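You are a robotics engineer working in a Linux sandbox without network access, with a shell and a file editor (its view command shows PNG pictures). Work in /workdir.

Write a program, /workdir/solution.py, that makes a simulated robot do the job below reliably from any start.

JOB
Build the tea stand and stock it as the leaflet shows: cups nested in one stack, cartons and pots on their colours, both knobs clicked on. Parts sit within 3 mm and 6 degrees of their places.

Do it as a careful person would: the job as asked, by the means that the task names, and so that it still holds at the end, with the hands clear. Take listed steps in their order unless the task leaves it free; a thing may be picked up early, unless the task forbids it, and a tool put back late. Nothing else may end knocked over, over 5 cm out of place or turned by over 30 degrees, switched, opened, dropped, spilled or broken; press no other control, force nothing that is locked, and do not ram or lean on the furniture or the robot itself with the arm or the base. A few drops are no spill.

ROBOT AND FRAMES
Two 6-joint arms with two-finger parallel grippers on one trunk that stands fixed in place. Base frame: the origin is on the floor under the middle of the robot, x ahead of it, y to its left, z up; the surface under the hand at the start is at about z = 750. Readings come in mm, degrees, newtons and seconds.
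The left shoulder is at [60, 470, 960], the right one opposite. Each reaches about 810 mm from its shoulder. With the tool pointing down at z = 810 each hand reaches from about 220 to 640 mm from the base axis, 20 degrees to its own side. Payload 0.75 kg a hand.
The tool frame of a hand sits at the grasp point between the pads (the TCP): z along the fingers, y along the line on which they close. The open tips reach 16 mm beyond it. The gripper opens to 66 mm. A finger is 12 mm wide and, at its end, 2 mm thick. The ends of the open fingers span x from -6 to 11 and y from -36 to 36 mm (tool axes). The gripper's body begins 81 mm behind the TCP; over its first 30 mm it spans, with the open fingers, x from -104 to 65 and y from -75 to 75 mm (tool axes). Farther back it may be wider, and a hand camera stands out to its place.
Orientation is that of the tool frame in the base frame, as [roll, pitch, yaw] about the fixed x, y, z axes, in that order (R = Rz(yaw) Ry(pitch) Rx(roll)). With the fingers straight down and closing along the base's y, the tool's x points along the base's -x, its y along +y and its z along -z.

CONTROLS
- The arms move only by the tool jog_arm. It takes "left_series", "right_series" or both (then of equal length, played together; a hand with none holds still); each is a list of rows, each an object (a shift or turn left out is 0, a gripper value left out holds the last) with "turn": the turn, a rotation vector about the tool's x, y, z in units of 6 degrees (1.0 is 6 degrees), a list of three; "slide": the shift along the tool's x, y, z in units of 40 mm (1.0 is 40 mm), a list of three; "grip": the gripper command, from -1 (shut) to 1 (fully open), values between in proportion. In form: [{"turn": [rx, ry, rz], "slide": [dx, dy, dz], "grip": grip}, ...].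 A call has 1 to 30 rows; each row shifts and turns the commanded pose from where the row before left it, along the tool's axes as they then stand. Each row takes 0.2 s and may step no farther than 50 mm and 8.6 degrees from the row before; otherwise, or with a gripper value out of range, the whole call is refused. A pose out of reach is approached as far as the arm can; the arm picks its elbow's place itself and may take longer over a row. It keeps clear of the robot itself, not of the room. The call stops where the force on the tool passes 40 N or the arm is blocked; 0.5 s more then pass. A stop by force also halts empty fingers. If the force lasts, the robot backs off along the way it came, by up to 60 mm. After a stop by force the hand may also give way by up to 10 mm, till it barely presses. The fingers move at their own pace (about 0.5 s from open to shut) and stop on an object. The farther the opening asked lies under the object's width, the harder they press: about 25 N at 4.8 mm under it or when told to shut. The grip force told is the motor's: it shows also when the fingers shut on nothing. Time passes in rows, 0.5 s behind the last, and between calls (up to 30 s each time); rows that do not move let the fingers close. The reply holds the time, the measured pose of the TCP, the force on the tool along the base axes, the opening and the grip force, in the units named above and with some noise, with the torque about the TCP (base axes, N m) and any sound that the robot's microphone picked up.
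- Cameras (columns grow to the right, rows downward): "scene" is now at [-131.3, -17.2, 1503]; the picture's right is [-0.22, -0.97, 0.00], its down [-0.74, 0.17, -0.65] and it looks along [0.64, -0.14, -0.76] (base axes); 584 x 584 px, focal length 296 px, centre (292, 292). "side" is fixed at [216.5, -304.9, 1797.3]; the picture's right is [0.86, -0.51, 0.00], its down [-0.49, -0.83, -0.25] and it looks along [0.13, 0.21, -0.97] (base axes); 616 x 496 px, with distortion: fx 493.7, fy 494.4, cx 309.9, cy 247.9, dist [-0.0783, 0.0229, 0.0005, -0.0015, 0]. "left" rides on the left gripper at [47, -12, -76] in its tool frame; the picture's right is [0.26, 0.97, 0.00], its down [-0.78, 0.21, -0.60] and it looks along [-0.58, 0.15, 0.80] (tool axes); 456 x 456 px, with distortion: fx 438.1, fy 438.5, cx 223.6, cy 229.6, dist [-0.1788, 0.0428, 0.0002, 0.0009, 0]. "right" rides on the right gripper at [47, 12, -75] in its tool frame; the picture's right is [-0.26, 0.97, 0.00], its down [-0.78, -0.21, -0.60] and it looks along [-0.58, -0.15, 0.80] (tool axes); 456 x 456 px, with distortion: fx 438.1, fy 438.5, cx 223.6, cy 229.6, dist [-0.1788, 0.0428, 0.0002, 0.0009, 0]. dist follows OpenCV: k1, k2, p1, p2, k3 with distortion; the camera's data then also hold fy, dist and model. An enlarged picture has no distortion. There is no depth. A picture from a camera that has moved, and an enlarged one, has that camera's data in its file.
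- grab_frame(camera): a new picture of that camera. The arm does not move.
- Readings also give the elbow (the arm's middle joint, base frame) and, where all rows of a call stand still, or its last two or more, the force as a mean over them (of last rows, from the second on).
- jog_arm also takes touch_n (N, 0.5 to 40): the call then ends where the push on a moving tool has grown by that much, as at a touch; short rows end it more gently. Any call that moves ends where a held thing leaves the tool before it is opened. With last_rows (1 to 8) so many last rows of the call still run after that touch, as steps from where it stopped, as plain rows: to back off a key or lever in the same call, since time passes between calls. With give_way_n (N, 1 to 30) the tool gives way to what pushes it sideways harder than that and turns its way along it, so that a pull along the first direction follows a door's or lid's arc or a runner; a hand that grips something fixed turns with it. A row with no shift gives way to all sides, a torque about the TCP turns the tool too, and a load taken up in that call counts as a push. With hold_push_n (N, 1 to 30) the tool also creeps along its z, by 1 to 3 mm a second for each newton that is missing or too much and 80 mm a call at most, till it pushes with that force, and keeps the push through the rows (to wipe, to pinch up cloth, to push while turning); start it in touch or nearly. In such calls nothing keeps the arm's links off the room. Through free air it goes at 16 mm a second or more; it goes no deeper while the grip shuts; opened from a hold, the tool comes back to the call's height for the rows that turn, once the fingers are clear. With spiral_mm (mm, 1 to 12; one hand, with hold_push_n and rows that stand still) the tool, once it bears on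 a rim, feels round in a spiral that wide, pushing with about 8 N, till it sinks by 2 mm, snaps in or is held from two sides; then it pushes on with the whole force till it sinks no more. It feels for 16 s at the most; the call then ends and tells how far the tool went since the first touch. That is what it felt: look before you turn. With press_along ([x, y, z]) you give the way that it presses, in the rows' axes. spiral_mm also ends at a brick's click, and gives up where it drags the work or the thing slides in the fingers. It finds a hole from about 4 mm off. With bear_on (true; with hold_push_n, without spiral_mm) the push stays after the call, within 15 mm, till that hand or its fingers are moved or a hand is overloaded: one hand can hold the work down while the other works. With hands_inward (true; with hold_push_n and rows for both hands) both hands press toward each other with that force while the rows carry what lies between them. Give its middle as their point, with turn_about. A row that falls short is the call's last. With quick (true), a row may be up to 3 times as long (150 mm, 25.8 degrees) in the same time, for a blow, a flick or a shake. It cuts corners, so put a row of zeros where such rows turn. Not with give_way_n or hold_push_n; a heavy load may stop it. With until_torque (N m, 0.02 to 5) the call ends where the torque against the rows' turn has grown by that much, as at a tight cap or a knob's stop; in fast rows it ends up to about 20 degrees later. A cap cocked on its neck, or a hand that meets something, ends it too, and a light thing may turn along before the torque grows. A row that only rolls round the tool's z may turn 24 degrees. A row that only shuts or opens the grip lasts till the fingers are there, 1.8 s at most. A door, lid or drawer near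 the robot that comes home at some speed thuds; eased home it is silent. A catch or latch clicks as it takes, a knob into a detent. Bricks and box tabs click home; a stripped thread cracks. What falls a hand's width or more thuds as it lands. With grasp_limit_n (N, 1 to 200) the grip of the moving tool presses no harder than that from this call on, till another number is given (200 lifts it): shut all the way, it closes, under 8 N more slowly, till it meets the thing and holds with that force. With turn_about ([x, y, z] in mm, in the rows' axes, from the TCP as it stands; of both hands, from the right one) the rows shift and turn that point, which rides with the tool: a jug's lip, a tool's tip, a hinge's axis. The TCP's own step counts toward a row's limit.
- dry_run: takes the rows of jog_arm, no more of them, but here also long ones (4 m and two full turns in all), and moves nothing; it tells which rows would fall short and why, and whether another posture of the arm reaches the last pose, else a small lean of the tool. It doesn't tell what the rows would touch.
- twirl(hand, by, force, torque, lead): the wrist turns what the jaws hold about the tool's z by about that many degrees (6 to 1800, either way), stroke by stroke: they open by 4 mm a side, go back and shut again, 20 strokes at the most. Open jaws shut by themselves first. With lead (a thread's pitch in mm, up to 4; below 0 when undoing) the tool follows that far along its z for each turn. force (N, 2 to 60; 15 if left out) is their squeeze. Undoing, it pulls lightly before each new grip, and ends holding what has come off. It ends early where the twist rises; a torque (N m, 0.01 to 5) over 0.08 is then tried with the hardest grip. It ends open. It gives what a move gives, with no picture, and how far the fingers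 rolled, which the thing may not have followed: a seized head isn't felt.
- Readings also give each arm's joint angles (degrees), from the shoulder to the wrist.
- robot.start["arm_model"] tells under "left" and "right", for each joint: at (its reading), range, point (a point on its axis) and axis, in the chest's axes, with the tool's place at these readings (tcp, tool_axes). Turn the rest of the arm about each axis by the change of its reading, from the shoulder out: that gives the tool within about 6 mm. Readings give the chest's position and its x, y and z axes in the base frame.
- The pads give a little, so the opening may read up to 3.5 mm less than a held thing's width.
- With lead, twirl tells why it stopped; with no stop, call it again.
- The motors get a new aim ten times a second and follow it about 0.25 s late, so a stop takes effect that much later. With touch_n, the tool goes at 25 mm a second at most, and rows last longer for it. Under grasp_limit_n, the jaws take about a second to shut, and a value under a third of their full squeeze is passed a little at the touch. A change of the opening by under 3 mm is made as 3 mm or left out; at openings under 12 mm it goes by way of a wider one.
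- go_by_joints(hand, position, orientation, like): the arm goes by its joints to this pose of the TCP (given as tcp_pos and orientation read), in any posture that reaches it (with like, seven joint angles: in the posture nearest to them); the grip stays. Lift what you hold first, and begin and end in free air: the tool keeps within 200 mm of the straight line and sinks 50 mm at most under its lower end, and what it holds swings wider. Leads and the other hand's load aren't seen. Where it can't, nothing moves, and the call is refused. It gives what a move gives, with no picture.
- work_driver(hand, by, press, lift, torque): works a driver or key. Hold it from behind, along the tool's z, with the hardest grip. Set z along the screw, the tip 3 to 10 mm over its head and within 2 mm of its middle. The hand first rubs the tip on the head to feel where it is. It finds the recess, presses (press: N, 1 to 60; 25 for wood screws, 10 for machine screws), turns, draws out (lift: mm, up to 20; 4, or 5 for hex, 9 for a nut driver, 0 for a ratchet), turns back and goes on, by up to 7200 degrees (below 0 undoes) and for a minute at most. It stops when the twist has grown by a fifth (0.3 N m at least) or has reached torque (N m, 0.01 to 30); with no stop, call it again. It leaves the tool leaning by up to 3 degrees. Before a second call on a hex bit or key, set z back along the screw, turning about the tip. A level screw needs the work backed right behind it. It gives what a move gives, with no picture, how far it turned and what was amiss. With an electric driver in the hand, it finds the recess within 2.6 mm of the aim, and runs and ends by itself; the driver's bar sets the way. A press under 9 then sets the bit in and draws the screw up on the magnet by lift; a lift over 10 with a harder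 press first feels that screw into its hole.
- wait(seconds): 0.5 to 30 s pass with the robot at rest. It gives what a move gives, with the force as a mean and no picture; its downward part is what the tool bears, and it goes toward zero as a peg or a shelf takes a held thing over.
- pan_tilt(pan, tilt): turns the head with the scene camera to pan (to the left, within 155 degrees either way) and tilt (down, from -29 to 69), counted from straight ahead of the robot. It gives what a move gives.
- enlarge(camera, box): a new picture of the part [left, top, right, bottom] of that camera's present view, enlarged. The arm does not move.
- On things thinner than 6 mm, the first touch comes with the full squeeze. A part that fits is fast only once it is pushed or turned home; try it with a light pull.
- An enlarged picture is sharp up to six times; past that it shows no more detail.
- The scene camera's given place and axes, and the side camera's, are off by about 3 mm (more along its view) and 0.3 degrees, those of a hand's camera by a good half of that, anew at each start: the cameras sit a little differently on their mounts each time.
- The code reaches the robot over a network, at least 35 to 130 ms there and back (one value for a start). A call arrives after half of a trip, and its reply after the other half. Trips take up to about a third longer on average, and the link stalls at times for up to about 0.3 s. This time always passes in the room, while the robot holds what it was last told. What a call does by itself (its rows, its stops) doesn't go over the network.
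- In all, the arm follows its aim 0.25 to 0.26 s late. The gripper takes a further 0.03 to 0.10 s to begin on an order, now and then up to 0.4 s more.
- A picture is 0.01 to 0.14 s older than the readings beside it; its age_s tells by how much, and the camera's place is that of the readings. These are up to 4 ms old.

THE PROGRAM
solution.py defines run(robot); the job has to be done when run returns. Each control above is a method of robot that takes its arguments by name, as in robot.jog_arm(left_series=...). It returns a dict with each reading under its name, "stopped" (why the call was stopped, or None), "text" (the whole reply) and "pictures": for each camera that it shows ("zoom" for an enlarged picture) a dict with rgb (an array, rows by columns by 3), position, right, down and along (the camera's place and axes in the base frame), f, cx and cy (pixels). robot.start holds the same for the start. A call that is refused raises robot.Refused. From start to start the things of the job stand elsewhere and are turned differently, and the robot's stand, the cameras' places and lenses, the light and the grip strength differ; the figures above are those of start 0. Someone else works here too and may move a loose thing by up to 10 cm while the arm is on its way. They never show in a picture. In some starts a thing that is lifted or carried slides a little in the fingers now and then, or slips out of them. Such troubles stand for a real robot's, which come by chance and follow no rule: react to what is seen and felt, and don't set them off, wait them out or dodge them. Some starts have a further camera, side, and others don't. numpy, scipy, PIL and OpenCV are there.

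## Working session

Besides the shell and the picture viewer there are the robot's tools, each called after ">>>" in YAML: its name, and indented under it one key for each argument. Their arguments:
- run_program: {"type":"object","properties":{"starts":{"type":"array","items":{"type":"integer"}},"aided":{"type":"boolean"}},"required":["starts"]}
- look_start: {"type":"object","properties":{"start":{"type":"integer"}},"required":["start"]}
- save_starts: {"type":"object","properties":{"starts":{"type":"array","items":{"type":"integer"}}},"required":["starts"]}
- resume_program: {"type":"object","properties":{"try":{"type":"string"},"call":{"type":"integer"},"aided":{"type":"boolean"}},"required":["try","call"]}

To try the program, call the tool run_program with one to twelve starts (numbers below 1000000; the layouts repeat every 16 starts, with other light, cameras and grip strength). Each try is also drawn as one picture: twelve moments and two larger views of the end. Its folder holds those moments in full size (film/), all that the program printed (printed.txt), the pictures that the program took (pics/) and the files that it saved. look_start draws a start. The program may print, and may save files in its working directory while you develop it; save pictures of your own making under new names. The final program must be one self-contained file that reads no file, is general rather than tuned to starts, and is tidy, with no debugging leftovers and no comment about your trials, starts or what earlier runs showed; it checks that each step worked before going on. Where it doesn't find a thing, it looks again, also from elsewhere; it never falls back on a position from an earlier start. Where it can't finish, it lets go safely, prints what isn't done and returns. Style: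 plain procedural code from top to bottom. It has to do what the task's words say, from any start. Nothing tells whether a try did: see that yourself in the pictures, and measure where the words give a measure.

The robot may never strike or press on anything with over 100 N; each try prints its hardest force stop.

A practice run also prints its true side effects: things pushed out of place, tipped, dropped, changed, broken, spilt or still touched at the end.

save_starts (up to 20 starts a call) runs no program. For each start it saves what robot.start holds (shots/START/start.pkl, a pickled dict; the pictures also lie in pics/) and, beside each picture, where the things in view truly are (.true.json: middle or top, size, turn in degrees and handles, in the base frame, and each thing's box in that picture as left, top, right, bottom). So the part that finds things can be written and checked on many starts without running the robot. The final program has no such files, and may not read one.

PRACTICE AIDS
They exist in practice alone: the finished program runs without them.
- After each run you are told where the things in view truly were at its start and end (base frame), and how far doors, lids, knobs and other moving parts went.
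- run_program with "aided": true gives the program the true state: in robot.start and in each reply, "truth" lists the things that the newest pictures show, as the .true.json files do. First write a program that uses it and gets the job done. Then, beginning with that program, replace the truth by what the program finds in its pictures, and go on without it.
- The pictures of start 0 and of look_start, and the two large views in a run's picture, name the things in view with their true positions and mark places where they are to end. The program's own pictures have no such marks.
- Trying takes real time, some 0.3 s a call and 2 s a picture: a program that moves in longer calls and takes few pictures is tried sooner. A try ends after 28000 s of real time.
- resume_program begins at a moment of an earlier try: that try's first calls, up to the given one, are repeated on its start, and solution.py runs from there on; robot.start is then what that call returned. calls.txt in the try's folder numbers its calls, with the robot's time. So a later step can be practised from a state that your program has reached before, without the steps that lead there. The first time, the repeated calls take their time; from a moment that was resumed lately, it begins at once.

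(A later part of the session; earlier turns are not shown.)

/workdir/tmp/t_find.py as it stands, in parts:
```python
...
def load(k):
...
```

```bash
cd /workdir; cat src/40_arm.py src/45_path.py src/60_plan.py
```

```text
# ---------------------------------------------------------------- the arms' build
# Joint angles here: heading, lean of the upper arm, bend of the elbow, forearm roll, wrist bend, tool roll.
# The readings are off by what the frames stand, flange (the joints' zeros), tool and camera come to hold.

def set_up_arm(start, hand):
    model = start["arm_model"][hand]
    chest = pose(start["chest position"], nearest_rotation(start["chest axes"]))
    shoulder, elbow, wrist = np.array(model["point"])[[1, 3, 5]]
    tool = chest @ pose(model["tcp"], nearest_rotation(model["tool_axes"]))
    arm = dict(name=hand, side=1 if hand == "left" else -1, shoulder=pose(apply(chest, shoulder)), aim=tool, reading=tool,
               lengths=(norm(elbow - shoulder), norm(wrist - elbow), norm(model["tcp"] - wrist)), held=None, resting=False,
               drag=DRAG, level=0.0, mount=inverse(tool) @ stated_pose(start["pictures"][hand]))
    arm["stand"] = frame(arm["shoulder"], None, (5, 5, 2, 0.4, 0.4, 0.2))
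    arm["flange"] = frame(np.eye(4), arm["stand"], (0.8, 0.8, 0.6, 2.2, 2.2, 2.2))
    arm["tool"] = frame(np.eye(4), arm["flange"], TOOL_PLAY)
    arm["camera"] = frame(arm["mount"], arm["tool"], (2.7, 2.7, 2.7, 0.2, 0.2, 0.2))
    arm["grip"] = frame(np.eye(4), arm["tool"], np.ones(6))
    arm["fingers"] = [frame(np.eye(4), arm["tool"], shape=s, play=0.05) for s in FINGER_SHAPES]
    arm["palm"] = frame(np.eye(4), arm["tool"], shape=palm_shape(arm["side"]))
    arm["limbs"] = [frame(np.eye(4), arm["stand"], shape=s) for s in (UPPER_ARM, FOREARM)]
    ARMS[hand] = arm


def other(arm):
    return ARMS["right" if arm["name"] == "left" else "left"]


def links(arm, q):
    """Poses of upper arm, forearm, wrist housing, wrist and tool about the shoulder; each has its z along the link."""
    upper_length, fore_length, hand_length = arm["lengths"]
    upper = pose(rotation=turn((0, 0, q[0])) @ turn((0, q[1], 0)))
    fore = upper @ pose((0, 0, upper_length), turn((0, q[2], 0)))
    housing = fore @ pose((0, 0, fore_length), turn((0, 0, q[3])))
    wrist = housing @ pose(rotation=turn((0, q[4], 0)))
    return upper, fore, housing, wrist, wrist @ pose((0, 0, hand_length), turn((0, 0, q[5])))


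def solve_joints(arm, T):
    """Joint angles, elbow up, that put the tool at poses about the shoulder, or as near as the stretched arm gets."""
    upper, fore, hand = arm["lengths"]
    x, y, z = np.moveaxis(T[..., :3, 3] - hand * T[..., :3, 2], -1, 0)
    reach, heading = np.sqrt(x * x + y * y + z * z), np.arctan2(y, x)
    bend = np.arccos(np.clip((reach ** 2 - upper ** 2 - fore ** 2) / (2 * upper * fore), -1, 1))
    lean = np.arccos(z / reach) - np.arctan2(fore * np.sin(bend), upper + fore * np.cos(bend))
    along = np.stack([np.sin(lean + bend) * np.cos(heading), np.sin(lean + bend) * np.sin(heading), np.cos(lean + bend)], -1)
    level = np.stack([-np.sin(heading), np.cos(heading), 0 * heading], -1)
    R = np.stack([np.cross(level, along), level, along], -2) @ T[..., :3, :3]
    wrist = np.arctan2(R[..., 1, 2], R[..., 0, 2]), np.arccos(np.clip(R[..., 2, 2], -1, 1)), np.arctan2(R[..., 2, 1], -R[..., 2, 0])
    return np.degrees(np.stack([heading, lean, bend, *wrist], -1))


def joints_for(arm, T):
    return solve_joints(arm, inverse(arm["stand"]["T"]) @ T)


def tool_at(arm, q):
    return arm["stand"]["T"] @ links(arm, q)[-1]


def strain(arm, q):
    """How awkward postures are; infinite beyond the joints' ranges."""
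    reading = q - arm["flange"]["total"]
    room = np.minimum(reading - LOW_JOINTS, HIGH_JOINTS - reading)
    return np.where(room.min(-1) < 0, np.inf, (1 - np.minimum(room / 16, 1)) ** 2 @ (1, 1, 3, 1, 2, 1))


def note_reading(arm, reading):
    """Moves the frames of an arm to a new reading of its tool's pose."""
    moved = difference(arm["reading"], reading)
    keep = np.exp(-norm(moved[:3]) / 250 - norm(moved[3:]) / 50 - 0.005)
    arm["tool"]["T"] = step(keep * difference(np.eye(4), arm["tool"]["T"]))
    loosen(arm["tool"], TOOL_PLAY * np.sqrt(1 - keep ** 2), keep)
    arm["reading"] = reading
    arm["q"] = solve_joints(arm, inverse(arm["shoulder"]) @ reading) + arm["flange"]["total"]
    upper, _, housing, _, tool = links(arm, arm["q"])
    gear = [100 * difference(tool, links(arm, arm["q"] + 0.01 * joint)[-1]) for joint in np.eye(6)]
    arm["flange"].update(T=tool, gear=np.transpose(gear))
    arm["limbs"][0]["T"], arm["limbs"][1]["T"] = upper, housing


def note_reply(reply):
    STATE["reply"] = reply
    for line in reply["text"].lower().splitlines():
        if line.strip().startswith("heard"):
            STATE["snaps"] += line.count("snap") + line.count("click") - line.count("pop")
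    for hand, arm in ARMS.items():
        roll, pitch, yaw = reply[hand + "_orientation"]
        note_reading(arm, pose(reply[hand + "_tcp_pos"], turn((0, 0, yaw)) @ turn((0, pitch, 0)) @ turn((roll, 0, 0))))
        arm["opening"], arm["force"] = reply[hand + "_gripper_width"], reply[hand + "_contact_force"][2]
        for finger, side in zip(arm["fingers"], (1, -1)):
            finger["T"] = pose((0, side * arm["opening"] / 2, 0))


def bodies_of(arm):
    return arm["fingers"] + [arm["palm"]] + arm["limbs"]


# ---------------------------------------------------------------- moving

def push(arm):
    """By how many newtons the tool bears on something; about as many millimetres of its aim make that push."""
    return arm["force"] - arm["drag"]


def slack(arm):
    """How far the tool is above its aim: SLACK_DOWN when it has come down freely, and less while friction holds it."""
    return arm["reading"][2, 3] - arm["aim"][2, 3] - arm["level"]


def jog(arm, aims, stride=30.0, **options):
    """Leads the commanded pose through the aims. Returns why it was stopped, or None."""
    rows, height = [], arm["reading"][2, 3]
    for A, B in zip([arm["aim"]] + aims, aims):
        shift, spin = B[:3, 3] - A[:3, 3], difference(A, B)[3:]
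        count = max(1, int(np.ceil(max(norm(shift), 4.5 * norm(spin)) / stride)))
        for i in range(count):
            axes = A[:3, :3] @ turn(spin * i / count)
            rows.append({"slide": (shift @ axes / count / 40).tolist(), "turn": (spin / count / 6).tolist()})
    arm["aim"] = aims[-1]
    for first in range(0, len(rows), 30):
        reply = STATE["robot"].jog_arm(**{arm["name"] + "_series": rows[first:first + 30]}, **options)
        note_reply(reply)
        if reply["stopped"]:
            arm["aim"] = arm["reading"]
            return reply["stopped"]
    if arm["reading"][2, 3] < height - 4 and -1.2 < push(arm) < 2.5:
        arm["level"] += 0.5 * (slack(arm) - SLACK_DOWN)
        arm["drag"] += 0.04 * push(arm)
    return None


def aim_for(arm, q):
    return arm["shoulder"] @ links(arm, q - arm["flange"]["total"])[-1]


def turn_joints(arm, by, stride=14.0):
    """Moves the aim by as much as turns the joints by these angles."""
    q = solve_joints(arm, inverse(arm["shoulder"]) @ arm["aim"])
    return jog(arm, [arm["shoulder"] @ links(arm, q + by)[-1]], stride)


def joints_toward(arm, goal):
    return joints_for(arm, goal) - joints_for(arm, where(arm["tool"]))


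def set_opening(arm, opening, **options):
    rows = [{"grip": float(np.clip(opening / 33 - 1, -1, 1))}]
    note_reply(STATE["robot"].jog_arm(**{arm["name"] + "_series": rows}, **options))


# ---------------------------------------------------------------- room to move
# A relief holds the height of all that stands on the table, once for each margin by which that is widened.

def relief(without=None):
    heights = np.full(RELIEF_CELLS, TABLE_Z, np.float32)
    for thing in known_things():
        if thing is without or any(thing is arm["held"] for arm in ARMS.values()):
            continue
        T = where(thing)
        for solid in thing["shape"]["solids"]:
            corners = apply(T, solid["corners"])
            cells = (corners[:, :2] - RELIEF_CORNER) / RELIEF_PITCH
            low, high = (np.clip(np.round(c), 0, RELIEF_CELLS).astype(int) for c in (cells.min(0) - 1, cells.max(0) + 2))
            if (high <= low).any():
                continue
            inside = np.zeros(high - low, np.uint8)
            cv2.fillConvexPoly(inside, cv2.convexHull(np.round(16 * (cells - low)[:, ::-1]).astype(np.int32)), 1, shift=4)
            x, y = np.ogrid[low[0]:high[0], low[1]:high[1]]
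            x, y = x * RELIEF_PITCH + RELIEF_CORNER[0] - T[0, 3], y * RELIEF_PITCH + RELIEF_CORNER[1] - T[1, 3]
            top = np.full(inside.shape, corners[:, 2].max())
            for normal, offset in zip(solid["normals"] @ T[:3, :3].T, solid["offsets"]):
                if normal[2] > 0.3:
                    top = np.minimum(top, T[2, 3] + (offset - normal[0] * x - normal[1] * y) / normal[2])
            patch = heights[low[0]:high[0], low[1]:high[1]]
            np.maximum(patch, top * inside, out=patch, casting="unsafe")
    sizes = [2 * round(margin / RELIEF_PITCH) + 1 for margin in MARGINS]
    return np.dstack([cv2.dilate(heights, cv2.getStructuringElement(cv2.MORPH_ELLIPSE, (size, size))) for size in sizes])


def wary_relief():
    """The relief, at least as high all over as the things whose places are not known."""
    tops = [TRAY_Z + THINGS[name]["shape"]["high"][2] for name, _, _ in PARTS if not THINGS[name]["known"]]
    return np.maximum(relief(), max(tops, default=TABLE_Z))


def height_over(land, points):
    """For each margin, how far the lowest of the points is above the relief."""
    cells = np.clip(((points[:, :2] - RELIEF_CORNER) / RELIEF_PITCH + 0.5).astype(int), 0, np.subtract(RELIEF_CELLS, 1))
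    return (points[:, 2:] - land[cells[:, 0], cells[:, 1]]).min(0)


def room(land, points):
    """The gap that the points keep to all things, here and on the way straight up, as far as the largest margin."""
    return np.minimum(height_over(land, points), MARGINS).max()


def finger_points(opening):
    return np.vstack([skin(body) + (0, side * opening / 2, 0) for body, side in zip(FINGER_SHAPES, (1, -1))])


def arm_points(arm, q):
    """Points of the palm and the forearm in a posture."""
    _, _, housing, _, tool = (arm["stand"]["T"] @ link for link in links(arm, q))
    return np.vstack([apply(tool, skin(arm["palm"]["shape"], 7)), apply(housing, skin(FOREARM, 14))])


def carried_points(arm):
    """Points of the fingers and of what they hold, in the tool's axes."""
    held = arm["held"]
    load = [apply(inverse(where(arm["tool"])) @ where(held), skin(held["shape"]))] if held else []
    return np.vstack([finger_points(arm["opening"])] + load)


def raised(arm, q, height):
    """The posture with the tool that much higher, and drawn toward the shoulder if it would be out of reach."""
    T = shifted(links(arm, q)[-1], height * UP)
    upper, fore, hand = arm["lengths"]
    wrist = T[:3, 3] - hand * T[:3, 2]
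    reach_squared = upper ** 2 + fore ** 2 + 2 * upper * fore * np.cos(np.radians(min(q[2], LOW_JOINTS[2] + 6)))
    T[:2, 3] -= wrist[:2] * max(0, 1 - np.sqrt(max(reach_squared - wrist[2] ** 2, 1)) / norm(wrist[:2]))
    return solve_joints(arm, T)


def postures_between(a, b):
    count = int(np.ceil(max(abs(b - a) @ (0.5, 0.5, 0.3, 0.2, 0.2, 0.15), 1)))
    return list(np.linspace(a, b, count + 1)[1:])


def route(arm, goal, land):
    """Three legs of postures, up, across and down, that lead to the goal with the most room."""
    carried, start, found = carried_points(arm), arm["q"], []
    wanted = SAFE_HEIGHT + (10 + 0.3 * abs(apply(arm["grasp"]["T"], PAD)[0]) if arm["held"] else 0)
    for height, extra in itertools.product((0, 30, 60, 100, 150, 200), (0, 80)):
        level = max(tool_at(arm, q)[2, 3] for q in (start, goal)) + height
        first, last = (raised(arm, q, min(level - tool_at(arm, q)[2, 3], 2 * height)) for q in (start, goal))
        first, last = (q if np.isfinite(strain(arm, q)) else end for q, end in ((first, start), (last, goal)))
        middle = raised(arm, (first + last) / 2, extra)
        if not np.isfinite(strain(arm, middle)):
            middle = (first + last) / 2
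        legs = [postures_between(start, first), postures_between(first, middle) + postures_between(middle, last),
                postures_between(last, goal)]
        gaps = [[height_over(land, np.vstack([arm_points(arm, q), apply(tool_at(arm, q), carried)])) for q in leg[::2]]
                for leg in legs]
        lack = max(wanted - min(gap[-1] for gap in gaps[1]), 0) + 10 * max(-min(gap[0] for gap in gaps[0] + gaps[2]), 0)
        found.append((lack, legs))
        if lack == 0:
            break
    return min(found, key=lambda item: item[0])[1]


def travel(arm, goal):
    """Takes the tool over all things to a true pose. Returns whether it got there."""
    q, land = joints_for(arm, goal), wary_relief()
    for _ in range(3):
        for leg in route(arm, q, land):
            aims = [shifted(aim_for(arm, posture), SAG * UP) for posture in leg]
            if norm(difference(arm["aim"], aims[-1])) > 4 and jog(arm, aims[(len(aims) - 1) % 3::3], 36):
                break
        miss = difference(where(arm["tool"]), goal)
        if norm(miss[:3]) < 25 and norm(miss[3:]) < 6:
            return True
        arm["aim"] = shifted(arm["reading"], SAG * UP)
    return False


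def viewpoint(arm, eye, target):
    """An easy pose of the tool that has its camera at or near the eye, looking at the target."""
    land, found = wary_relief(), []
    homeward = unit((arm["stand"]["T"][:3, 3] - eye) * (1, 1, 0))
    for pull, roll in itertools.product(range(0, 250, 40), range(0, 360, 15)):
        position = eye + pull * homeward
        T = tool_pose(position, target - position, (0.1, 1, 0)) @ flat(0, 0, 0, roll) @ inverse(arm["camera"]["T"])
        q = joints_for(arm, T)
        found.append((strain(arm, q) + pull / 100 + (q[3] / 150) ** 2 + (q[5] / 150) ** 2, T, q))
    for cost, T, q in sorted(found, key=lambda item: item[0]):
        points = np.vstack([arm_points(arm, q), apply(T, carried_points(arm))])
        if np.isfinite(cost) and height_over(land, points)[-1] > SAFE_HEIGHT:
            return T
    return None


# ---------------------------------------------------------------- grasps
# A spot is where the middle of the pads lies on a thing: x, y, z, the turn and the roll of the line on which the
# fingers close, the width that they meet, and how little that hold is liked.

def spots_of(kind):
    if kind == "wall":
        return [(x, 0, 42, 0, 0, 6, (x / 70) ** 2) for x in (0, -22, 22, -68, 68, -95, 95, -115, 115)]
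    if kind == "divider":
        return [(x, 0, z, 0, 0, 6, (x / 70) ** 2 + cost) for x in (0, -16, 16, -32, 32, -45, 45) for z, cost in ((50, 0), (57, 0.5))]
    if kind == "panel":
        places = ((0, 118), (12, 116), (23, 98), (34, 78), (44, 58))
        return [(side * x, 0, z, 0, 0, 6, (x / 70) ** 2) for x, z in places for side in (1, -1) if x or side > 0]
    if kind == "rail":
        holds = ((0, 10.5, 0), (-11, 8, 0.4), (11, 8, 0.4), (-22, 7, 1), (22, 7, 1), (-30, 7, 1.8), (30, 7, 1.8))
        return [(side * x, 0, z, 0, roll, 24 + abs(roll) / 15, (x / 45) ** 2 + cost) for roll, z, cost in holds
                for x in (0, 20, 40, 55, 70, 110, 125, 140) for side in (1, -1) if x or side > 0]
    if kind in CARTONS:
        spots = [(0, y, z, 90, 0, 56, abs(y) / 15 + cost) for y in (0, -4, 4) for z, cost in ((63, 0), (69, 0.3), (73, 1))]
        return spots + [(x, 0, 63, 0, 0, 22, (x / 30) ** 2) for x in (0, -14, 14)]
    if kind in POTS:
        return [(0, 0, 56, 0, 0, 34, 0), (0, 0, 63, 0, 0, 34, 0.4)]
    if kind == "cup":       # pinched by its wall, so that it stays round
        return [(0, side * 29, 58.5, 0, -side * 6.8, 2, 0) for side in (1, -1)]
    return [(0, 0, 13, 0, 0, 20, 0), (0, 0, 15, 0, 0, 20, 0.6)]


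def grasps_of(kind):
    """All poses of the tool, in a thing's axes, that take it with the palm clear of it."""
    body = SHAPES[kind]
    if "grasps" not in body:
        body["grasps"] = []
        palms = np.vstack([skin(arm["palm"]["shape"])[::3] for arm in ARMS.values()])
        for (x, y, z, yaw, roll, width, cost), lean in itertools.product(spots_of(kind), np.arange(-67.5, 68, 7.5)):
            T = flat(x, y, z, yaw) @ pose(rotation=turn((roll, 0, 0)) @ turn((0, lean + 180, 0))) @ pose(-PAD)
            if distance_to(body, np.eye(4), apply(T, palms)).min() > 8:
                depth = body["high"][2] - apply(T, finger_points(width))[:, 2].min()
                if kind == "cup":
                    sizes = dict(opening=20, release=18, widest=6.5, cost=cost + (lean / 40) ** 2 + max(abs(lean) - 45, 0) / 10)
                else:
                    sizes = dict(opening=min(width + (12 if roll else 18), 66), release=min(width + 10, 66), widest=width + 1.2,
                                 cost=cost + (lean / 77.5) ** 2)
                body["grasps"].append(dict(sizes, T=T, roll=roll, width=width, depth=depth))
    return body["grasps"]


def twins(thing, T):
    """The poses in which a thing looks the same as in T."""
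    return np.array([T @ flat(0, 0, 0, yaw) for yaw in range(0, 360, 15 if thing["shape"]["round"] else 180)])


# ---------------------------------------------------------------- choosing arms and grasps
# A site is one end of a transfer for one arm: it knows the tool's poses for each grasp and each twin of the thing's pose.

def entry_height(thing, T, land):
    """How far above its place a thing is clear of all that stands near."""
    return 10 - min(height_over(land, apply(T, skin(thing["shape"])))[2], 0)


def site(arm, thing, T, land, grasps, taking):
    places = twins(thing, T)
    poses = places[None] @ np.array([grasp["T"] for grasp in grasps])[:, None]
    if not taking:      # a rolled hand's lower finger meets the table before the thing does
        poses[..., 2, 3] += [[abs(grasp["roll"]) / 2] for grasp in grasps]
    above = poses.copy()
    above[..., 2, 3] += HOVER + (np.array([[grasp["depth"]] for grasp in grasps]) if taking else entry_height(thing, T, land) - 10)
    q = joints_for(arm, poses)
    bounds = strain(arm, q) + strain(arm, joints_for(arm, above)) + 0.2 * (q[..., 3] / 150) ** 2 + 0.2 * (q[..., 5] / 150) ** 2
    for failed in thing["failed"] if taking else ():
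        bounds += 1.5 * np.exp(5 * (np.einsum("gtij,ij->gt", poses[..., :3, :3], failed) - 3))
    return dict(arm=arm, land=land, grasps=grasps, places=places, poses=poses, q=q, bounds=bounds, taking=taking, rated={})


def rate(end, index):
    """The cost of a grasp at a site, with the room that it leaves, and the twin pose for which that holds."""
    if index not in end["rated"]:
        grasp, best = end["grasps"][index], (np.inf, None)
        widest = grasp["opening"] if end["taking"] else grasp["release"]
        fingers = np.vstack([finger_points(opening) for opening in np.linspace(grasp["width"], widest, 3)])
        for twin in np.argsort(end["bounds"][index]):
            if end["bounds"][index, twin] >= best[0]:
                break
            finger_room = room(end["land"], apply(end["poses"][index, twin], fingers))
            arm_room = room(end["land"], arm_points(end["arm"], end["q"][index, twin])) if finger_room > 1 else 0
            if arm_room > 4:
                cost = end["bounds"][index, twin] + 3 / finger_room + 12 / arm_room - 15 / MARGINS[-1]
                best = min(best, (cost, end["places"][twin]), key=lambda item: item[0])
        end["rated"][index] = best
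    return end["rated"][index]


def best_grasps(ends, count=1, limit=np.inf):
    """The best grasps that serve at all these sites, as (cost, index) pairs."""
    grasps = ends[0]["grasps"]
    bounds = np.array([grasp["cost"] for grasp in grasps]) + sum(end["bounds"].min(1) for end in ends)
    found = []
    for index in np.argsort(bounds):
        if bounds[index] >= (found[-1][0] if len(found) == count else limit):
            break
        cost = grasps[index]["cost"]
        for end in ends:
            cost = cost + rate(end, index)[0] if cost < limit else np.inf
        if cost < limit:
            found = sorted(found + [(cost, index)])[:count]
    return found


def transfer(cost, source, target, index):
    return dict(cost=cost, arm=source["arm"], grasp=source["grasps"][index], start=rate(source, index)[1], end=rate(target, index)[1])


def free_places(thing, land):
    """Poses on the tray or the table in which a thing would stand well apart from all others."""
    tray, places = where(THINGS["tray"]), []
    if thing["kind"] in PLATES:
        holders = [tray @ flat(x, y, 0) for x in (-110, 110) for y in (-145.7, -92.8)]
        return [T for T in holders if height_over(land, apply(T, skin(thing["shape"])))[2] > -10.5]
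    foot = skin(thing["shape"])[skin(thing["shape"])[:, 2] < 12]
    for x, y, yaw in itertools.product(range(-540, 541, 45), range(-160, 121, 40), (0,) if thing["shape"]["round"] else range(0, 180, 30)):
        local = flat(x, y, 0 if abs(x) < 372 else TABLE_Z - TRAY_Z, yaw)
        points = apply(local, foot)
        if abs(points[:, 0]).max() < 600 and points[:, 1].min() > -205 and height_over(land, apply(tray, points))[-1] > -1:
            places.append(tray @ local)
    return places


def plan_relay(thing, sources, targets, land):
    """The first of two transfers, by way of a free place, or None."""
    firsts, seconds = ([(end, best_grasps([end], 14)) for end in ends] for ends in (sources, targets))
    found = []
    for T in free_places(thing, land):
        halves = [[(end, [index for _, index in good], np.array([cost for cost, _ in good]),
                    site(end["arm"], thing, T, land, [end["grasps"][index] for _, index in good], not end["taking"]))
                   for end, good in ends if good] for ends in (firsts, seconds)]
        if all(halves):
            found.append((sum(min((costs + stop["bounds"].min(1)).min() for _, _, costs, stop in half) for half in halves), halves))
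    best = dict(cost=np.inf)
    for bound, halves in sorted(found, key=lambda item: item[0])[:40]:
        if bound < best["cost"]:
            first, second = (min(((cost + rate(stop, k)[0], end, indices[k], rate(stop, k)[1]) for end, indices, costs, stop in half
                                  for k, cost in enumerate(costs)), key=lambda item: item[0]) for half in halves)
            if first[0] + second[0] < best["cost"]:
                _, end, index, place = first
                best = dict(cost=first[0] + second[0], arm=end["arm"], grasp=end["grasps"][index], start=rate(end, index)[1], end=place)
    return best if "arm" in best else None


def sites_for(thing, goal):
    land, grasps = relief(without=thing), grasps_of(thing["kind"])
    return land, *([site(arm, thing, T, land, grasps, T is not goal) for arm in ARMS.values()] for T in (where(thing), goal))


def plan_direct(sources, targets):
    found = [transfer(cost, *ends, index) for ends in zip(sources, targets) for cost, index in best_grasps(ends)]
    return min(found, key=lambda plan: plan["cost"], default=None)
```

```bash
cd /workdir; cat src/wrap.py src/e8.py src/e19.py; cat tmp/fn.sh; cat build.sh; cat dev.py; ls shots | head -50
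```

```text
# ======================================== development only
import pickle,time,os,glob,functools
np.set_printoptions(precision=2,suppress=True,linewidth=200)
DEV=dict(n=0,calls=0,log=None,pics=True,truth={},moves=[])
def L(*a):
    if DEV['log'] is None: DEV['log']=open('log.txt','w')
    print('[%d t%.0f c%.0f]'%(DEV['calls'],STATE.get('reply',{}).get('time_s',0),time.process_time()),*a,file=DEV['log'],flush=True)
class Counting:
    def __init__(s,r): s.r=r; s.start=r.start; s.Refused=r.Refused
    def __getattr__(s,k):
        f=getattr(s.r,k)
        def g(**kw):
            DEV['calls']+=1
            if DEV['calls']>DEV.get('cap',1e9): DEV['cap']=1e9; raise RuntimeError('call cap')
            r=f(**kw)
            snd=[l for l in r.get('text','').split('\n') if any(w in l.lower() for w in ('sound','heard','click','thud'))]
            if snd: L('SOUND',snd,[(a,b) for a,b in r.items() if 'sound' in a])
            if k=='enlarge' and DEV['calls']<12: L('KEYS',list(r))
            if r.get('truth'): DEV['truth']=r['truth']
            return r
        return g
def draw(view,groups):
    im=view['rgb'].astype(np.float32); gain=230/np.percentile(im[::4,::4],98)
    im=(255*np.clip(im*gain/255,0,1)**.85).astype(np.uint8)
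    for g in groups:
        if g['view'] is view:
            for p,ok in zip(g['pixels'],g['good']):
                cv2.circle(im,tuple(np.round((p-.5)*16).astype(int).tolist()),14,(0,255,0) if ok else (255,0,255),-1,cv2.LINE_AA,4)
    return cv2.resize(im,(520,520),interpolation=cv2.INTER_AREA) if im.shape[0]>520 else cv2.copyMakeBorder(im,0,520-im.shape[0],0,520-im.shape[1],0)
def rel(t,to=None):
    D=inverse(where(THINGS['base']) if to is None else to)@where(t); return np.r_[D[:3,3],turn_vector(D[:3,:3])]
def at():
    a=DEV.get('arm'); p=DEV.get('place')
    return rel(a['held'],where(p)) if a and p and a['held'] else ''
_observe=observe
def observe(views,things=None):
    if DEV.get('in'): return _observe(views,things)
    DEV['in']=True
    before={h:where(a['tool']) for h,a in ARMS.items()}; held={h:inverse(before[h])@where(a['held']) for h,a in ARMS.items() if a['held']}
    B=where(THINGS['base']); a0=at(); snapshot('s%03d.pkl'%(DEV['n']+1),[v['camera'] for v in views])
    try: G=_observe(views,things)
    finally: DEV['in']=False
    DEV['n']+=1
    if DEV['pics']: cv2.imwrite('v%03d.jpg'%DEV['n'],np.hstack([draw(v,G) for v in views])[...,::-1])
    h=views[-1]['camera']; txt=''
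    if h in ARMS:
        txt='corr %.1f'%norm(difference(before[h],where(ARMS[h]['tool']))[:3])
        if h in held:
            sl=difference(held[h],inverse(where(ARMS[h]['tool']))@where(ARMS[h]['held']))
            txt+=' %s %s %.2f%s at %s'%('slip' if norm(sl[:3])<2.5 and norm(sl[3:])<3 else 'SLIDE',sl.round(1),agreement(G,ARMS[h]['held'])[0],[agreement(G,ARMS[h]['held'],v)[1] for v in views],at())
    db=difference(B,where(THINGS['base']))
    if norm(db)>1: txt+=' base %s'%db.round(1)
    poor=[(t['name'],round(s,2),round(n/max(s,.01))) for t in known_things() for s,n in [agreement(G,t)] if s<.5 and sum(len(g['good']) for g in G if g['thing'] is t)>15]
    L('look',DEV['n'],' '.join('%s%.2f'%(v['camera'][0],agreement(G,view=v)[0]) for v in views),txt,'POOR %s'%str(poor).replace('np.float64','') if poor else '')
    return G
_jog=jog
def jog(arm,aims,stride=30.0,**o):
    a=arm['aim']; b=where(arm['tool']); q0=arm['q']; r=_jog(arm,aims,stride,**o); T=where(arm['tool'])
    print(DEV['calls'],arm['name'][0],*np.r_[arm['q'],arm['q']-q0,solve_joints(arm,inverse(arm['shoulder'])@arm['aim'])+arm['flange']['total']-arm['q']].round(2),file=DEV.setdefault('jl',open('joints.txt','a')),flush=True)
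    L('    jog',arm['name'][0],len(aims),'d',(aims[-1][:3,3]-a[:3,3]).round(1),'mv',(T[:3,3]-b[:3,3]).round(1),'off',(arm['reading'][:3,3]-arm['aim'][:3,3]).round(1),'w',arm['opening'],'g',STATE['reply'][arm['name']+'_finger_force'],'s %.1f'%slack(arm),'F',np.round(STATE['reply'][arm['name']+'_contact_force']).astype(int),'STOP '+r if r else '',at())
    return r
def logged(name,before=None,after=None):
    f=globals()[name]
    def g(*a,**k):
        if before: before(*a,**k)
        r=f(*a,**k)
        if after: after(r,*a,**k)
        return r
    globals()[name]=g
def describe(p):
    if p is None: return None
    G=p['grasp']['T']
    return '%s %s cost %.1f at %s w%d along %s%s'%(p['thing']['name'],p['arm']['name'],p['cost'],apply(G,PAD).round(),p['grasp']['width'],(p['start']@G)[:3,2],' RELAY %s'%p['place']['T'][:3,3] if p['place']['on'] is THINGS['tray'] else '')
logged('choose',None,lambda r,p,*a:L('PLAN',p['kind'],describe(r)))
logged('pick',lambda *a:DEV.update(place=None),lambda r,arm,t,p:L('PICK',t['name'],r,arm['opening']))
logged('seat',lambda arm,p:DEV.update(arm=arm,place=p),lambda r,arm,p:L('SEAT',r))
logged('enter',None,lambda r,*a:L(' ENTER',a[-1],at()))
logged('lower_held',None,lambda r,arm,p,h,**k:L('  lower',round(float(h[2]),1),r,at()))
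logged('let_go',lambda *a:L('  release',at()))
logged('tamp',lambda arm,t:L('  TAMP',t['name'],rel(t,where(DEV['place']))))
logged('look_after',None,lambda r,arm,t,p:L('  AFTER',t['known'],rel(t,where(p))))
logged('calibrate',None,lambda r,arm:L('CALIB',arm['name'],round(r,2),difference(arm['mount'],arm['camera']['T'])))
logged('set_back',lambda *a:L('SETBACK'))
logged('attach',lambda arm,t,g:L('  grasp off',(where(arm['tool'])[:3,3]-(where(t)@g['T'])[:3,3]).round(1),'w',arm['opening']))
logged('relay',None,lambda r,*a:L(' relay',describe(r)))
logged('carry',None,lambda r,*a:L('CARRY',r))
logged('rub',None,lambda r,*a:L('  RUB',r,at()))
logged('forget_moved',None,lambda r,*a:r and L('MOVED',[n for n,t in THINGS.items() if not t['known']]))
logged('travel',None,lambda r,arm,g:r or L('TRAVEL FAILED',difference(where(arm['tool']),g)))
logged('sits',None,lambda r,t,p:L('SITS',t['name'],r,rel(t,where(p))))
logged('search_table',None,lambda r,*a:L('SEARCH missing',[n for n,t in THINGS.items() if not t['known']]))
def snapshot(name,*more):
    "light copy of the state, without shapes"
    S={k:v for k,v in STATE.items() if k not in('robot','wide','reply')}; S['covariance']=S['covariance'].astype(np.float32) if more else S['covariance']
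    if not more: S.update(wide=STATE['wide'],reply=STATE['reply'])
    bodies=list(THINGS.values())+[b for a in ARMS.values() for b in bodies_of(a)]; shapes=[b['shape'] for b in bodies]
    for b in bodies: b['shape']={}
    try: pickle.dump((S,FRAMES,ARMS,THINGS,DEV['calls'])+more,open(name,'wb'))
    finally:
        for b,s in zip(bodies,shapes): b['shape']=s
def checkpoint(tag):
    note_reply(STATE['robot'].wait(seconds=.5))
    snapshot('cp_%s.pkl'%tag)
    L('CHECKPOINT',tag)
def resume(robot):
    "state saved at the moment that robot.start shows, or False"
    if robot.start['time_s']<1: return False
    S,F,A,T,calls=pickle.load(open('/workdir/runs/%s/cp_%s.pkl'%RESUME,'rb'))
    STATE.update(S); FRAMES[:]=F; ARMS.update(A); THINGS.update(T); DEV['calls']=calls
    for th in THINGS.values(): th['shape']=SHAPES[th['kind']]; th['play']=EDGE_PLAY.get(th['kind'],.1)
    for a in ARMS.values():
        for b,s in zip(bodies_of(a),FINGER_SHAPES+[palm_shape(a['side']),UPPER_ARM,FOREARM]): b['shape']=s
    old=STATE['places']; new=_leaflet()
    for o,n in zip(old,new): o.update({k:v for k,v in n.items() if k not in('thing','below')})
    STATE['robot']=robot
    return True
_run=run; _fill=fill
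SKIP=()
def fill(place):
    k=[p is place for p in STATE['places']].index(True)
    if place['thing'] or place['kind'] in SKIP: return True
    if k==0: checkpoint('00')
    DEV['cap']=min(DEV['calls']+450,2600)
    r=_fill(place); L('FILL',k,place['kind'],r); DEV['cap']=1e9
    checkpoint('%02d'%(k+1))
    return r or place['kind'] in CARTONS+POTS+('knob',)
_leaflet=leaflet
def leaflet():
    STATE['places']=_leaflet(); return STATE['places']
def run(robot):
    robot=Counting(robot)
    try:
        if robot.start['time_s']<1: return _run(robot)
        resume(robot)
        for place in STATE['places']:
            if not fill(place): break
        for arm in ARMS.values(): rest(arm)
        report(STATE['places'])
    except RuntimeError as e: print('ERR',e); L('ERR',e); checkpoint('99')
def run(robot):
    robot=Counting(robot)
    set_up(robot); L('SURVEY',survey()); STATE['places']=leaflet(); checkpoint('0a')
    try:
        for k,place in enumerate([p for p in STATE['places'] if p['kind']=='cup'][:NCUPS]):
            DEV['cap']=DEV['calls']+200
            r=fill(place); L('FILL',k,place['kind'],r)
            if not r: break
    except RuntimeError as e: print('ERR',e); L('ERR',e); return
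    DEV['cap']=1e9
    for arm in ARMS.values():
        if not arm['held']: rest(arm)
NCUPS=5
show () 
{ 
    awk -v a=$2 -v b=$3 '{n=substr($1,2)+0; if(n>=a&&n<=b)print}' runs/$1/log.txt | sed -e 's/ t[0-9]* c[0-9]*\]/]/' -e 's/  */ /g' -e 's/\[ /[/g' -e 's/jog //' | cut -c1-${4:-170}
}
looks() { # run from to -> tmp/a.jpg with the overlays of the looks in these calls (at most 4, evenly)
python - "$@" <<'PY'
import cv2,numpy as np,re,sys
run,a,b=sys.argv[1],int(sys.argv[2]),int(sys.argv[3]); n=int(sys.argv[4]) if len(sys.argv)>4 else 3
L=open('/workdir/runs/%s/log.txt'%run).read()
ks={int(c):int(k) for c,k in re.findall(r'\[(\d+) t\d+ c\d+\] look (\d+)',L) if a<=int(c)<=b}
cs=list(ks); cs=[cs[i] for i in sorted(set(np.linspace(0,len(cs)-1,n).round().astype(int)))]
print([(c,ks[c]) for c in cs])
a=[cv2.imread('/workdir/runs/%s/v%03d.jpg'%(run,ks[c])) for c in cs]; w=max(i.shape[1] for i in a)
cv2.imwrite('/workdir/tmp/a.jpg',np.vstack([cv2.copyMakeBorder(i,0,0,0,w-i.shape[1],0) for i in a]))
PY
}
brief() { show $1 $2 $3 ${4:-170} | grep -vE '^\[[0-9]+\] [lr] [0-9]+ d '; }
pics() { # pairs run:call ... -> tmp/a.jpg with the first look at each call, at 2/3 size
python - "$@" <<'PY'
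import cv2,numpy as np,re,sys,glob
A=[]
for x in sys.argv[1:]:
    run,c=x.split(':'); run=glob.glob('/workdir/runs/%s'%run.replace('_','_start'))[0]
    ks=[(abs(int(a)-int(c)),int(k)) for a,k in re.findall(r'\[(\d+) t\d+ c\d+\] look (\d+)',open(run+'/log.txt').read())]
    im=cv2.imread(run+'/v%03d.jpg'%min(ks)[1]); im=cv2.copyMakeBorder(im,0,0,0,max(0,1560-im.shape[1]),0)
    im=cv2.resize(im,None,fx=.62,fy=.62,interpolation=cv2.INTER_AREA); cv2.putText(im,x,(5,18),0,.6,(0,255,255),2); A.append(im)
if len(A)%2: A.append(0*A[0])
cv2.imwrite('/workdir/tmp/a.jpg',np.vstack([np.hstack(A[i:i+2]) for i in range(0,len(A),2)]))
PY
}
#!/bin/bash
# usage: build.sh experiment [run tag]
cd /workdir
cat src/[0-9]*.py src/wrap.py src/$1.py > solution.py
if [ -n "$2" ]; then echo "RESUME=('$2','$3')" >> solution.py; grep "CHECKPOINT $3" runs/$2/log.txt; fi
python -m pyflakes solution.py 2>/dev/null | head; python -c "import ast;ast.parse(open('solution.py').read())"
import glob,pickle,time,sys,os
for _f in sorted(glob.glob('/workdir/src/[0-9]*.py')):
    exec(compile(open(_f).read(),_f,'exec'))
from PIL import Image
np.set_printoptions(precision=2,suppress=True,linewidth=170)
def draw(view,groups,s=1.5,gain=None):
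    im=view['rgb'].astype(float); gain=gain or 230/np.percentile(im,98)
    im=cv2.resize((255*np.clip(im*gain/255,0,1)**.85).astype(np.uint8),None,fx=s,fy=s,interpolation=cv2.INTER_CUBIC)
    for g in groups:
        if g['view'] is view:
            for p,ok in zip(g['pixels'],g.get('good',np.ones(len(g['pixels']),bool))):
                cv2.circle(im,tuple(np.round((p*s-.5)*16).astype(int).tolist()),18,(0,255,0) if ok else (255,0,255),-1,cv2.LINE_AA,4)
    return im
def sheet(ims,f,cols=3):
    h=max(i.shape[0] for i in ims);w=max(i.shape[1] for i in ims)
    W=np.zeros((h*((len(ims)+cols-1)//cols),w*cols,3),np.uint8)
    for k,i in enumerate(ims): W[k//cols*h:k//cols*h+i.shape[0],k%cols*w:k%cols*w+i.shape[1]]=i
    Image.fromarray(W).save(f)
def edge_report(G,shp,minn=6,thr=0.12):
    "per-edge triangulated offsets in the shape's frame"
    acc={}
    for g in G:
        if g['thing']['shape'] is not shp: continue
        _,J=locate(g,[g['thing']]); Jn=np.einsum('ni,nij->nj',g['across'],J)[:,:3]
        for j,p,e,m,ok in zip(Jn,g['points'],g['edges'],g['miss'],g['good']):
            acc.setdefault(e if e<500 else (500,int(p[2]//12)),[]).append((j,p,m,ok))
    for e,l in sorted(acc.items(),key=lambda a:str(a[0])):
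        if len(l)<minn: continue
        J=np.array([a[0] for a in l]);p=np.array([a[1] for a in l]);m=np.array([a[2] for a in l]);ok=np.mean([a[3] for a in l])
        if isinstance(e,tuple):
            r=unit(p*[1,1,0]); print('  sil z',e[1]*12+6,len(l),'dr',np.median(m/(J*r).sum(1)).round(2)); continue
        allp=shp['points'][shp['edges']==e]; t=shp['tangents'][shp['edges']==e]; c=allp.mean(0)
        ring=abs(t.mean(0)).max()<.5
        A=np.c_[(J*unit((p-c)*[1,1,0])).sum(1),J[:,2],J[:,0],J[:,1]] if ring else J
        x=np.zeros(A.shape[1])
        for _ in range(8):
            w=1/(1+((m-A@x)/.6)**2)**2; H=(A.T*w)@A+np.eye(len(x))*(np.array([1,1,8,8]) if ring else 1.5); x=np.linalg.solve(H,A.T@(w*m))
        if abs(x).max()>thr: print('  ring' if ring else '  line',c.round(1),norm(allp[0]-c).round(1) if ring else t[0].round(1),len(l),round(ok,2),x)
def plot(series,f,w=1300,h=150):
    "series: list of (title, x, [y...])"
    ims=[]
    for title,x,ys in series:
        im=np.full((h,w,3),255,np.uint8); x=np.array(x,float); lo=min(np.min(y) for y in ys); hi=max(np.max(y) for y in ys)+1e-9
        for y,c in zip(ys,[(0,0,0),(220,0,0),(0,140,0),(0,0,220),(200,120,0),(160,0,160)]):
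            p=np.c_[10+(x-x.min())/(np.ptp(x)+1e-9)*(w-20),h-6-(np.array(y)-lo)/(hi-lo)*(h-24)]
            cv2.polylines(im,[np.round(p*16).astype(np.int32)],False,c,1,cv2.LINE_AA,4)
        cv2.putText(im,'%s  y %.2f..%.2f  x %.0f..%.0f'%(title,lo,hi,x.min(),x.max()),(4,13),0,.45,(0,0,0),1,cv2.LINE_AA); im[-1]=128; ims.append(im)
    Image.fromarray(np.vstack(ims)).save(f)
def load_state(f):
    S,F,A,T,*rest=pickle.load(open(f,'rb'))
    STATE.clear(); STATE.update(S); FRAMES[:]=F; ARMS.clear(); ARMS.update(A); THINGS.clear(); THINGS.update(T)
    STATE['covariance']=STATE['covariance'].astype(float)+1e-6*np.eye(len(STATE['covariance']))
    for th in THINGS.values(): th['shape']=SHAPES[th['kind']]; th['play']=EDGE_PLAY.get(th['kind'],.1)
    for a in ARMS.values():
        for b,s in zip(bodies_of(a),FINGER_SHAPES+[palm_shape(a['side']),UPPER_ARM,FOREARM]): b['shape']=s
    return rest
def load_look(run,k):
    "state before look k of a run, and its views"
    import json
    d='/workdir/runs/%s/'%run
    calls,cams=load_state(d+'s%03d.pkl'%k)
    nums=[int(l.split()[0]) for l in open(d+'calls.txt') if l.split() and l.split()[-1] in('enlarge','grab_frame')]
    files=sorted([f for f in glob.glob(d+'pics/*.png') if not os.path.basename(f).startswith('000_')],key=lambda f:int(os.path.basename(f).split('_')[0]))
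    fs=[f for n,f in zip(nums,files) if n<=calls][-len(cams):]
    views=[]
    for c,f in zip(cams,fs):
        j=json.load(open(f[:-4]+'.json'))
        views.append(dict(j,rgb=np.array(Image.open(f).convert('RGB')),frame=STATE['scene'] if c=='scene' else ARMS[c]['camera'],camera=c,robot=[b for a in ARMS.values() for b in bodies_of(a)]))
    return views
0
1
10
11
12
13
14
15
2
3
4
5
6
7
8
9
```

```bash
cd /workdir; ls -t tmp | head -20; cat tmp/t_plan.py | head -60; grep -l leaflet tmp/*.py; cat shots/8/pics/*scene*.true.json | python -c "
import json,sys
d=json.load(sys.stdin)
for t in (d if isinstance(d,list) else d.get('things',d)): print(t if 'leaf' in str(t) else '', end='')
"; ls runs/042_start56 | head -20
```

```text
t6.py
a.jpg
t5.py
t4.py
p7.py
t3.py
t2.py
t1.py
pl_b.txt
pl_a.txt
t_plan.py
p6.py
t_a.py
t_base.py
p5.py
p4.py
p3.py
fn.sh
o2.txt
o1.txt
exec(open('/workdir/dev.py').read())
import json
def world(k):
    start=pickle.load(open('shots/%d/start.pkl'%k,'rb'))
    STATE.clear(); STATE['covariance']=np.zeros((0,0)); STATE['snaps']=0; FRAMES.clear(); ARMS.clear(); THINGS.clear()
    for h in ('left','right'): set_up_arm(start,h)
    note_reply(start); set_up_things(); STATE['floor']=TABLE_Z
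    d=json.load(open(glob.glob('shots/%d/pics/*scene.true.json'%k)[0]))['things']
    rail=[x for x in d if 'rail' in x['name']][0]
    tray=flat(*rail['centre'][:2],755,rail['yaw'])@pose((0,-103,0)); THINGS['tray'].update(T=tray,known=True)
    def st(n,T): THINGS[n].update(T=inverse(tray)@T,known=True)
    for n,_,h in PARTS:
        if h is not None: st(n,tray@h)
    b=[x for x in d if 'base' in x['name']][0]; st('base',flat(*b['centre'][:2],755,b['yaw']))
    for i,x in enumerate([x for x in d if 'cup' in x['name']]): st('cup %d'%(i+1),flat(*(np.array(x['centre'])-[0,0,31])))
    for n,x in zip(CARTONS,[x for x in d if 'carton' in x['name']]): st(n+' carton',flat(*(np.array(x['centre'])-[0,0,39]),x['yaw']+90))
    for n,p in (('white pot',(277,-138.5)),('black pot',(215.8,-148.8)),('knob 1',(-195.8,71)),('knob 2',(-236,110))):
        T=tray@flat(*p,0)
        if height_over(relief(),apply(T,skin(THINGS[n]['shape'])))[0]>-1: st(n,T)
def desc(p):
    G=p['grasp']['T']; z=G[:3,2]
    return '%s%.1f@%s/%d'%(p['arm']['name'][0],p['cost'],','.join('%d'%round(v) for v in apply(G,PAD)[[0,2]]),np.degrees(np.arccos(-z[2])).round())
def play(p):
    th=p['thing']; th['T']=inverse(where(th['on']))@p['end']
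    return ('R'+desc(p)+str(th['T'][:2,3].round().astype(int)) if p['place']['on'] is THINGS['tray'] else desc(p))
if __name__=='__main__':
  for k in map(int,sys.argv[1:]):
    world(k); t0=time.process_time(); out=[]; places=leaflet()
    rail=THINGS['rail']; p=relay(rail,*sites_for(rail,where(places[-3]))); out.append('park:'+(play(p) if p else 'NONE'))
    for place in places:
        txt=place['kind'][:4]+':'
        if not any(t['kind']==place['kind'] and not t['done'] for t in known_things()): continue
        for _ in range(3):
            p=choose(place)
            if p is None: txt+='NONE'; break
            txt+=play(p)
            if p['place'] is place: p['thing']['done']=True; break
        out.append(txt)
    print(k,round(time.process_time()-t0),' '.join(out),flush=True)
tmp/p2.py
tmp/t_dbg.py
tmp/t_park.py
tmp/t_plan.py
calls.txt
cp_00.pkl
cp_01.pkl
cp_02.pkl
cp_03.pkl
cp_04.pkl
cp_05.pkl
cp_06.pkl
cp_07.pkl
cp_08.pkl
cp_09.pkl
cp_10.pkl
cp_11.pkl
cp_12.pkl
cp_13.pkl
cp_14.pkl
cp_15.pkl
cp_16.pkl
cp_17.pkl
cp_18.pkl
```

View /workdir/shots/8/pics/000_scene.png

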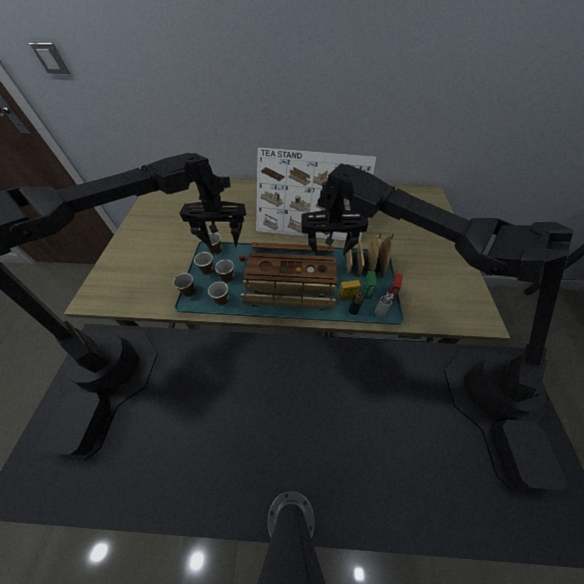

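```bash
cd /workdir; for f in t6 t5 t4; do echo "== $f"; cat tmp/$f.py; done; cat tmp/ed.py; ls runs | tail -40; ls runs/042_start56/pics | head -20
```

```text
== t6
exec(open('/workdir/dev.py').read())
import json
from scipy.optimize import least_squares
ims=[]
for s in (60,49,52,63,61,57,59,51,58,56,48,53):
    d='runs/042_start%d/'%s; f=sorted(glob.glob(d+'pics/0[0-9][0-9]_scene.png'))[1]
    v=dict(json.load(open(f[:-4]+'.json')),rgb=np.array(Image.open(f).convert('RGB')))
    load_state(d+'cp_00.pkl'); C=where(STATE['scene']); M=inverse(C)@where(THINGS['tray'])
    g=cv2.resize(v['rgb'],None,fx=4,fy=4,interpolation=cv2.INTER_CUBIC).min(2).astype(float)
    mid=(project(v,apply(M,[(0,250,100)]))[0]*4).astype(int); patch=g[mid[1]-60:mid[1]+60,mid[0]-80:mid[0]+80]
    white=np.percentile(patch,80); wall=np.median(g[max(mid[1]-330,0):mid[1]-290,mid[0]-80:mid[0]+80])
    m=(g>(white+wall)/2).astype(np.uint8); m=cv2.morphologyEx(m,cv2.MORPH_CLOSE,np.ones((9,9)))
    cs=cv2.findContours(m,cv2.RETR_EXTERNAL,cv2.CHAIN_APPROX_NONE)[0]; c=[c for c in cs if cv2.pointPolygonTest(cv2.convexHull(c),tuple(mid.tolist()),False)>0]
    c=cv2.convexHull(max(c,key=cv2.contourArea))[:,0].astype(float)
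    P=np.array([c[np.argmax(c@w)] for w in ((-1,1),(1,1),(1,-1),(-1,-1))]); P=(P+.5)/4
    def model(p):
        x,y,yaw,W,H,lean=p; D,Z=H*np.sin(np.radians(lean)),H*np.cos(np.radians(lean))
        return project(v,apply(M@flat(x,y,-5,yaw),[(-W/2,0,0),(W/2,0,0),(W/2,D,Z),(-W/2,D,Z)]))
    r=least_squares(lambda p:(model(p)-P).ravel(),[0,195,0,420,300,25]); print(s%16,r.x.round(1),abs(r.fun).max().round(1),white,wall,np.median(v['rgb'].reshape(-1,3)[::7],0))
== t5
exec(open('/workdir/tmp/t_plan.py').read().split("if __name__")[0])
ims=[]
for k in range(16):
    world(k); st=pickle.load(open('shots/%d/start.pkl'%k,'rb')); v=dict(st['pictures']['scene'])
    C=stated_pose(v); c=SHAPES['tray']['solids'][-1]['corners']; M=inverse(C)@where(THINGS['tray'])
    mid=project(v,apply(M,[(0,250,100)]))[0]; x0,y0=int(mid[0])-130,max(int(mid[1])-100,0)
    im=draw(v,[],1.5)
    for i,j in ((0,3),(0,2),(3,5),(2,5)):
        for p in project(v,apply(M,np.linspace(c[i],c[j],60)))*1.5: cv2.circle(im,tuple(p.round().astype(int).tolist()),0,(255,0,255),-1)
    ims.append(im[int(y0*1.5):int(y0*1.5)+300,max(int(x0*1.5),0):int(x0*1.5)+390])
sheet(ims,'tmp/a.jpg',4)
== t4
exec(open('/workdir/dev.py').read())
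import re
ims=[]
for run,ks in (('042_start56',(1,4,5,6,7,11)),):
  for k in ks:
    V=load_look(run,k)
    for v in V[:1]:
        im=draw(v,[],520/v['rgb'].shape[0]); s=520/v['rgb'].shape[0]
        c=SHAPES['tray']['solids'][-1]['corners']; 
        for i,j in itertools.combinations(range(6),2):
            P=apply(inverse(where(v['frame']))@where(THINGS['tray']),np.linspace(c[i],c[j],200)); P=P[P[:,2]>30]
            for p in project(v,P)*s:
                if abs(p).max()<2000: cv2.circle(im,tuple(p.round().astype(int).tolist()),0,(255,0,255),-1)
        ims.append(im)
sheet(ims,'tmp/a.jpg',3)
def sub(f,a,b):
    f='/workdir/src/'+f; s=open(f).read(); assert s.count(a)==1,(f,a,s.count(a)); open(f,'w').write(s.replace(a,b))
def between(f,a,b,new):
    "replace from the start of a up to (not including) b"
    f='/workdir/src/'+f; s=open(f).read(); i=s.index(a); j=s.index(b,i+1) if b else len(s); open(f,'w').write(s[:i]+new+s[j:])
039_start10
039_start3
040_start10
040_start3
041_start32
041_start33
041_start34
041_start36
041_start37
041_start38
041_start42
041_start43
041_start44
041_start45
041_start46
041_start47
042_start48
042_start49
042_start51
042_start52
042_start53
042_start56
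042_start57
042_start58
042_start59
042_start60
042_start61
042_start63
043_start3
043_start4
043_start6
043_start7
043_start8
043_start9
044_start3
044_start4
044_start6
044_start7
044_start8
044_start9
000_left.json
000_left.png
000_right.json
000_right.png
000_scene.json
000_scene.png
000_side.json
000_side.png
005_scene.json
005_scene.png
006_zoom.json
006_zoom.png
007_zoom.json
007_zoom.png
008_zoom.json
008_zoom.png
012_left.json
012_left.png
014_left.json
014_left.png
```

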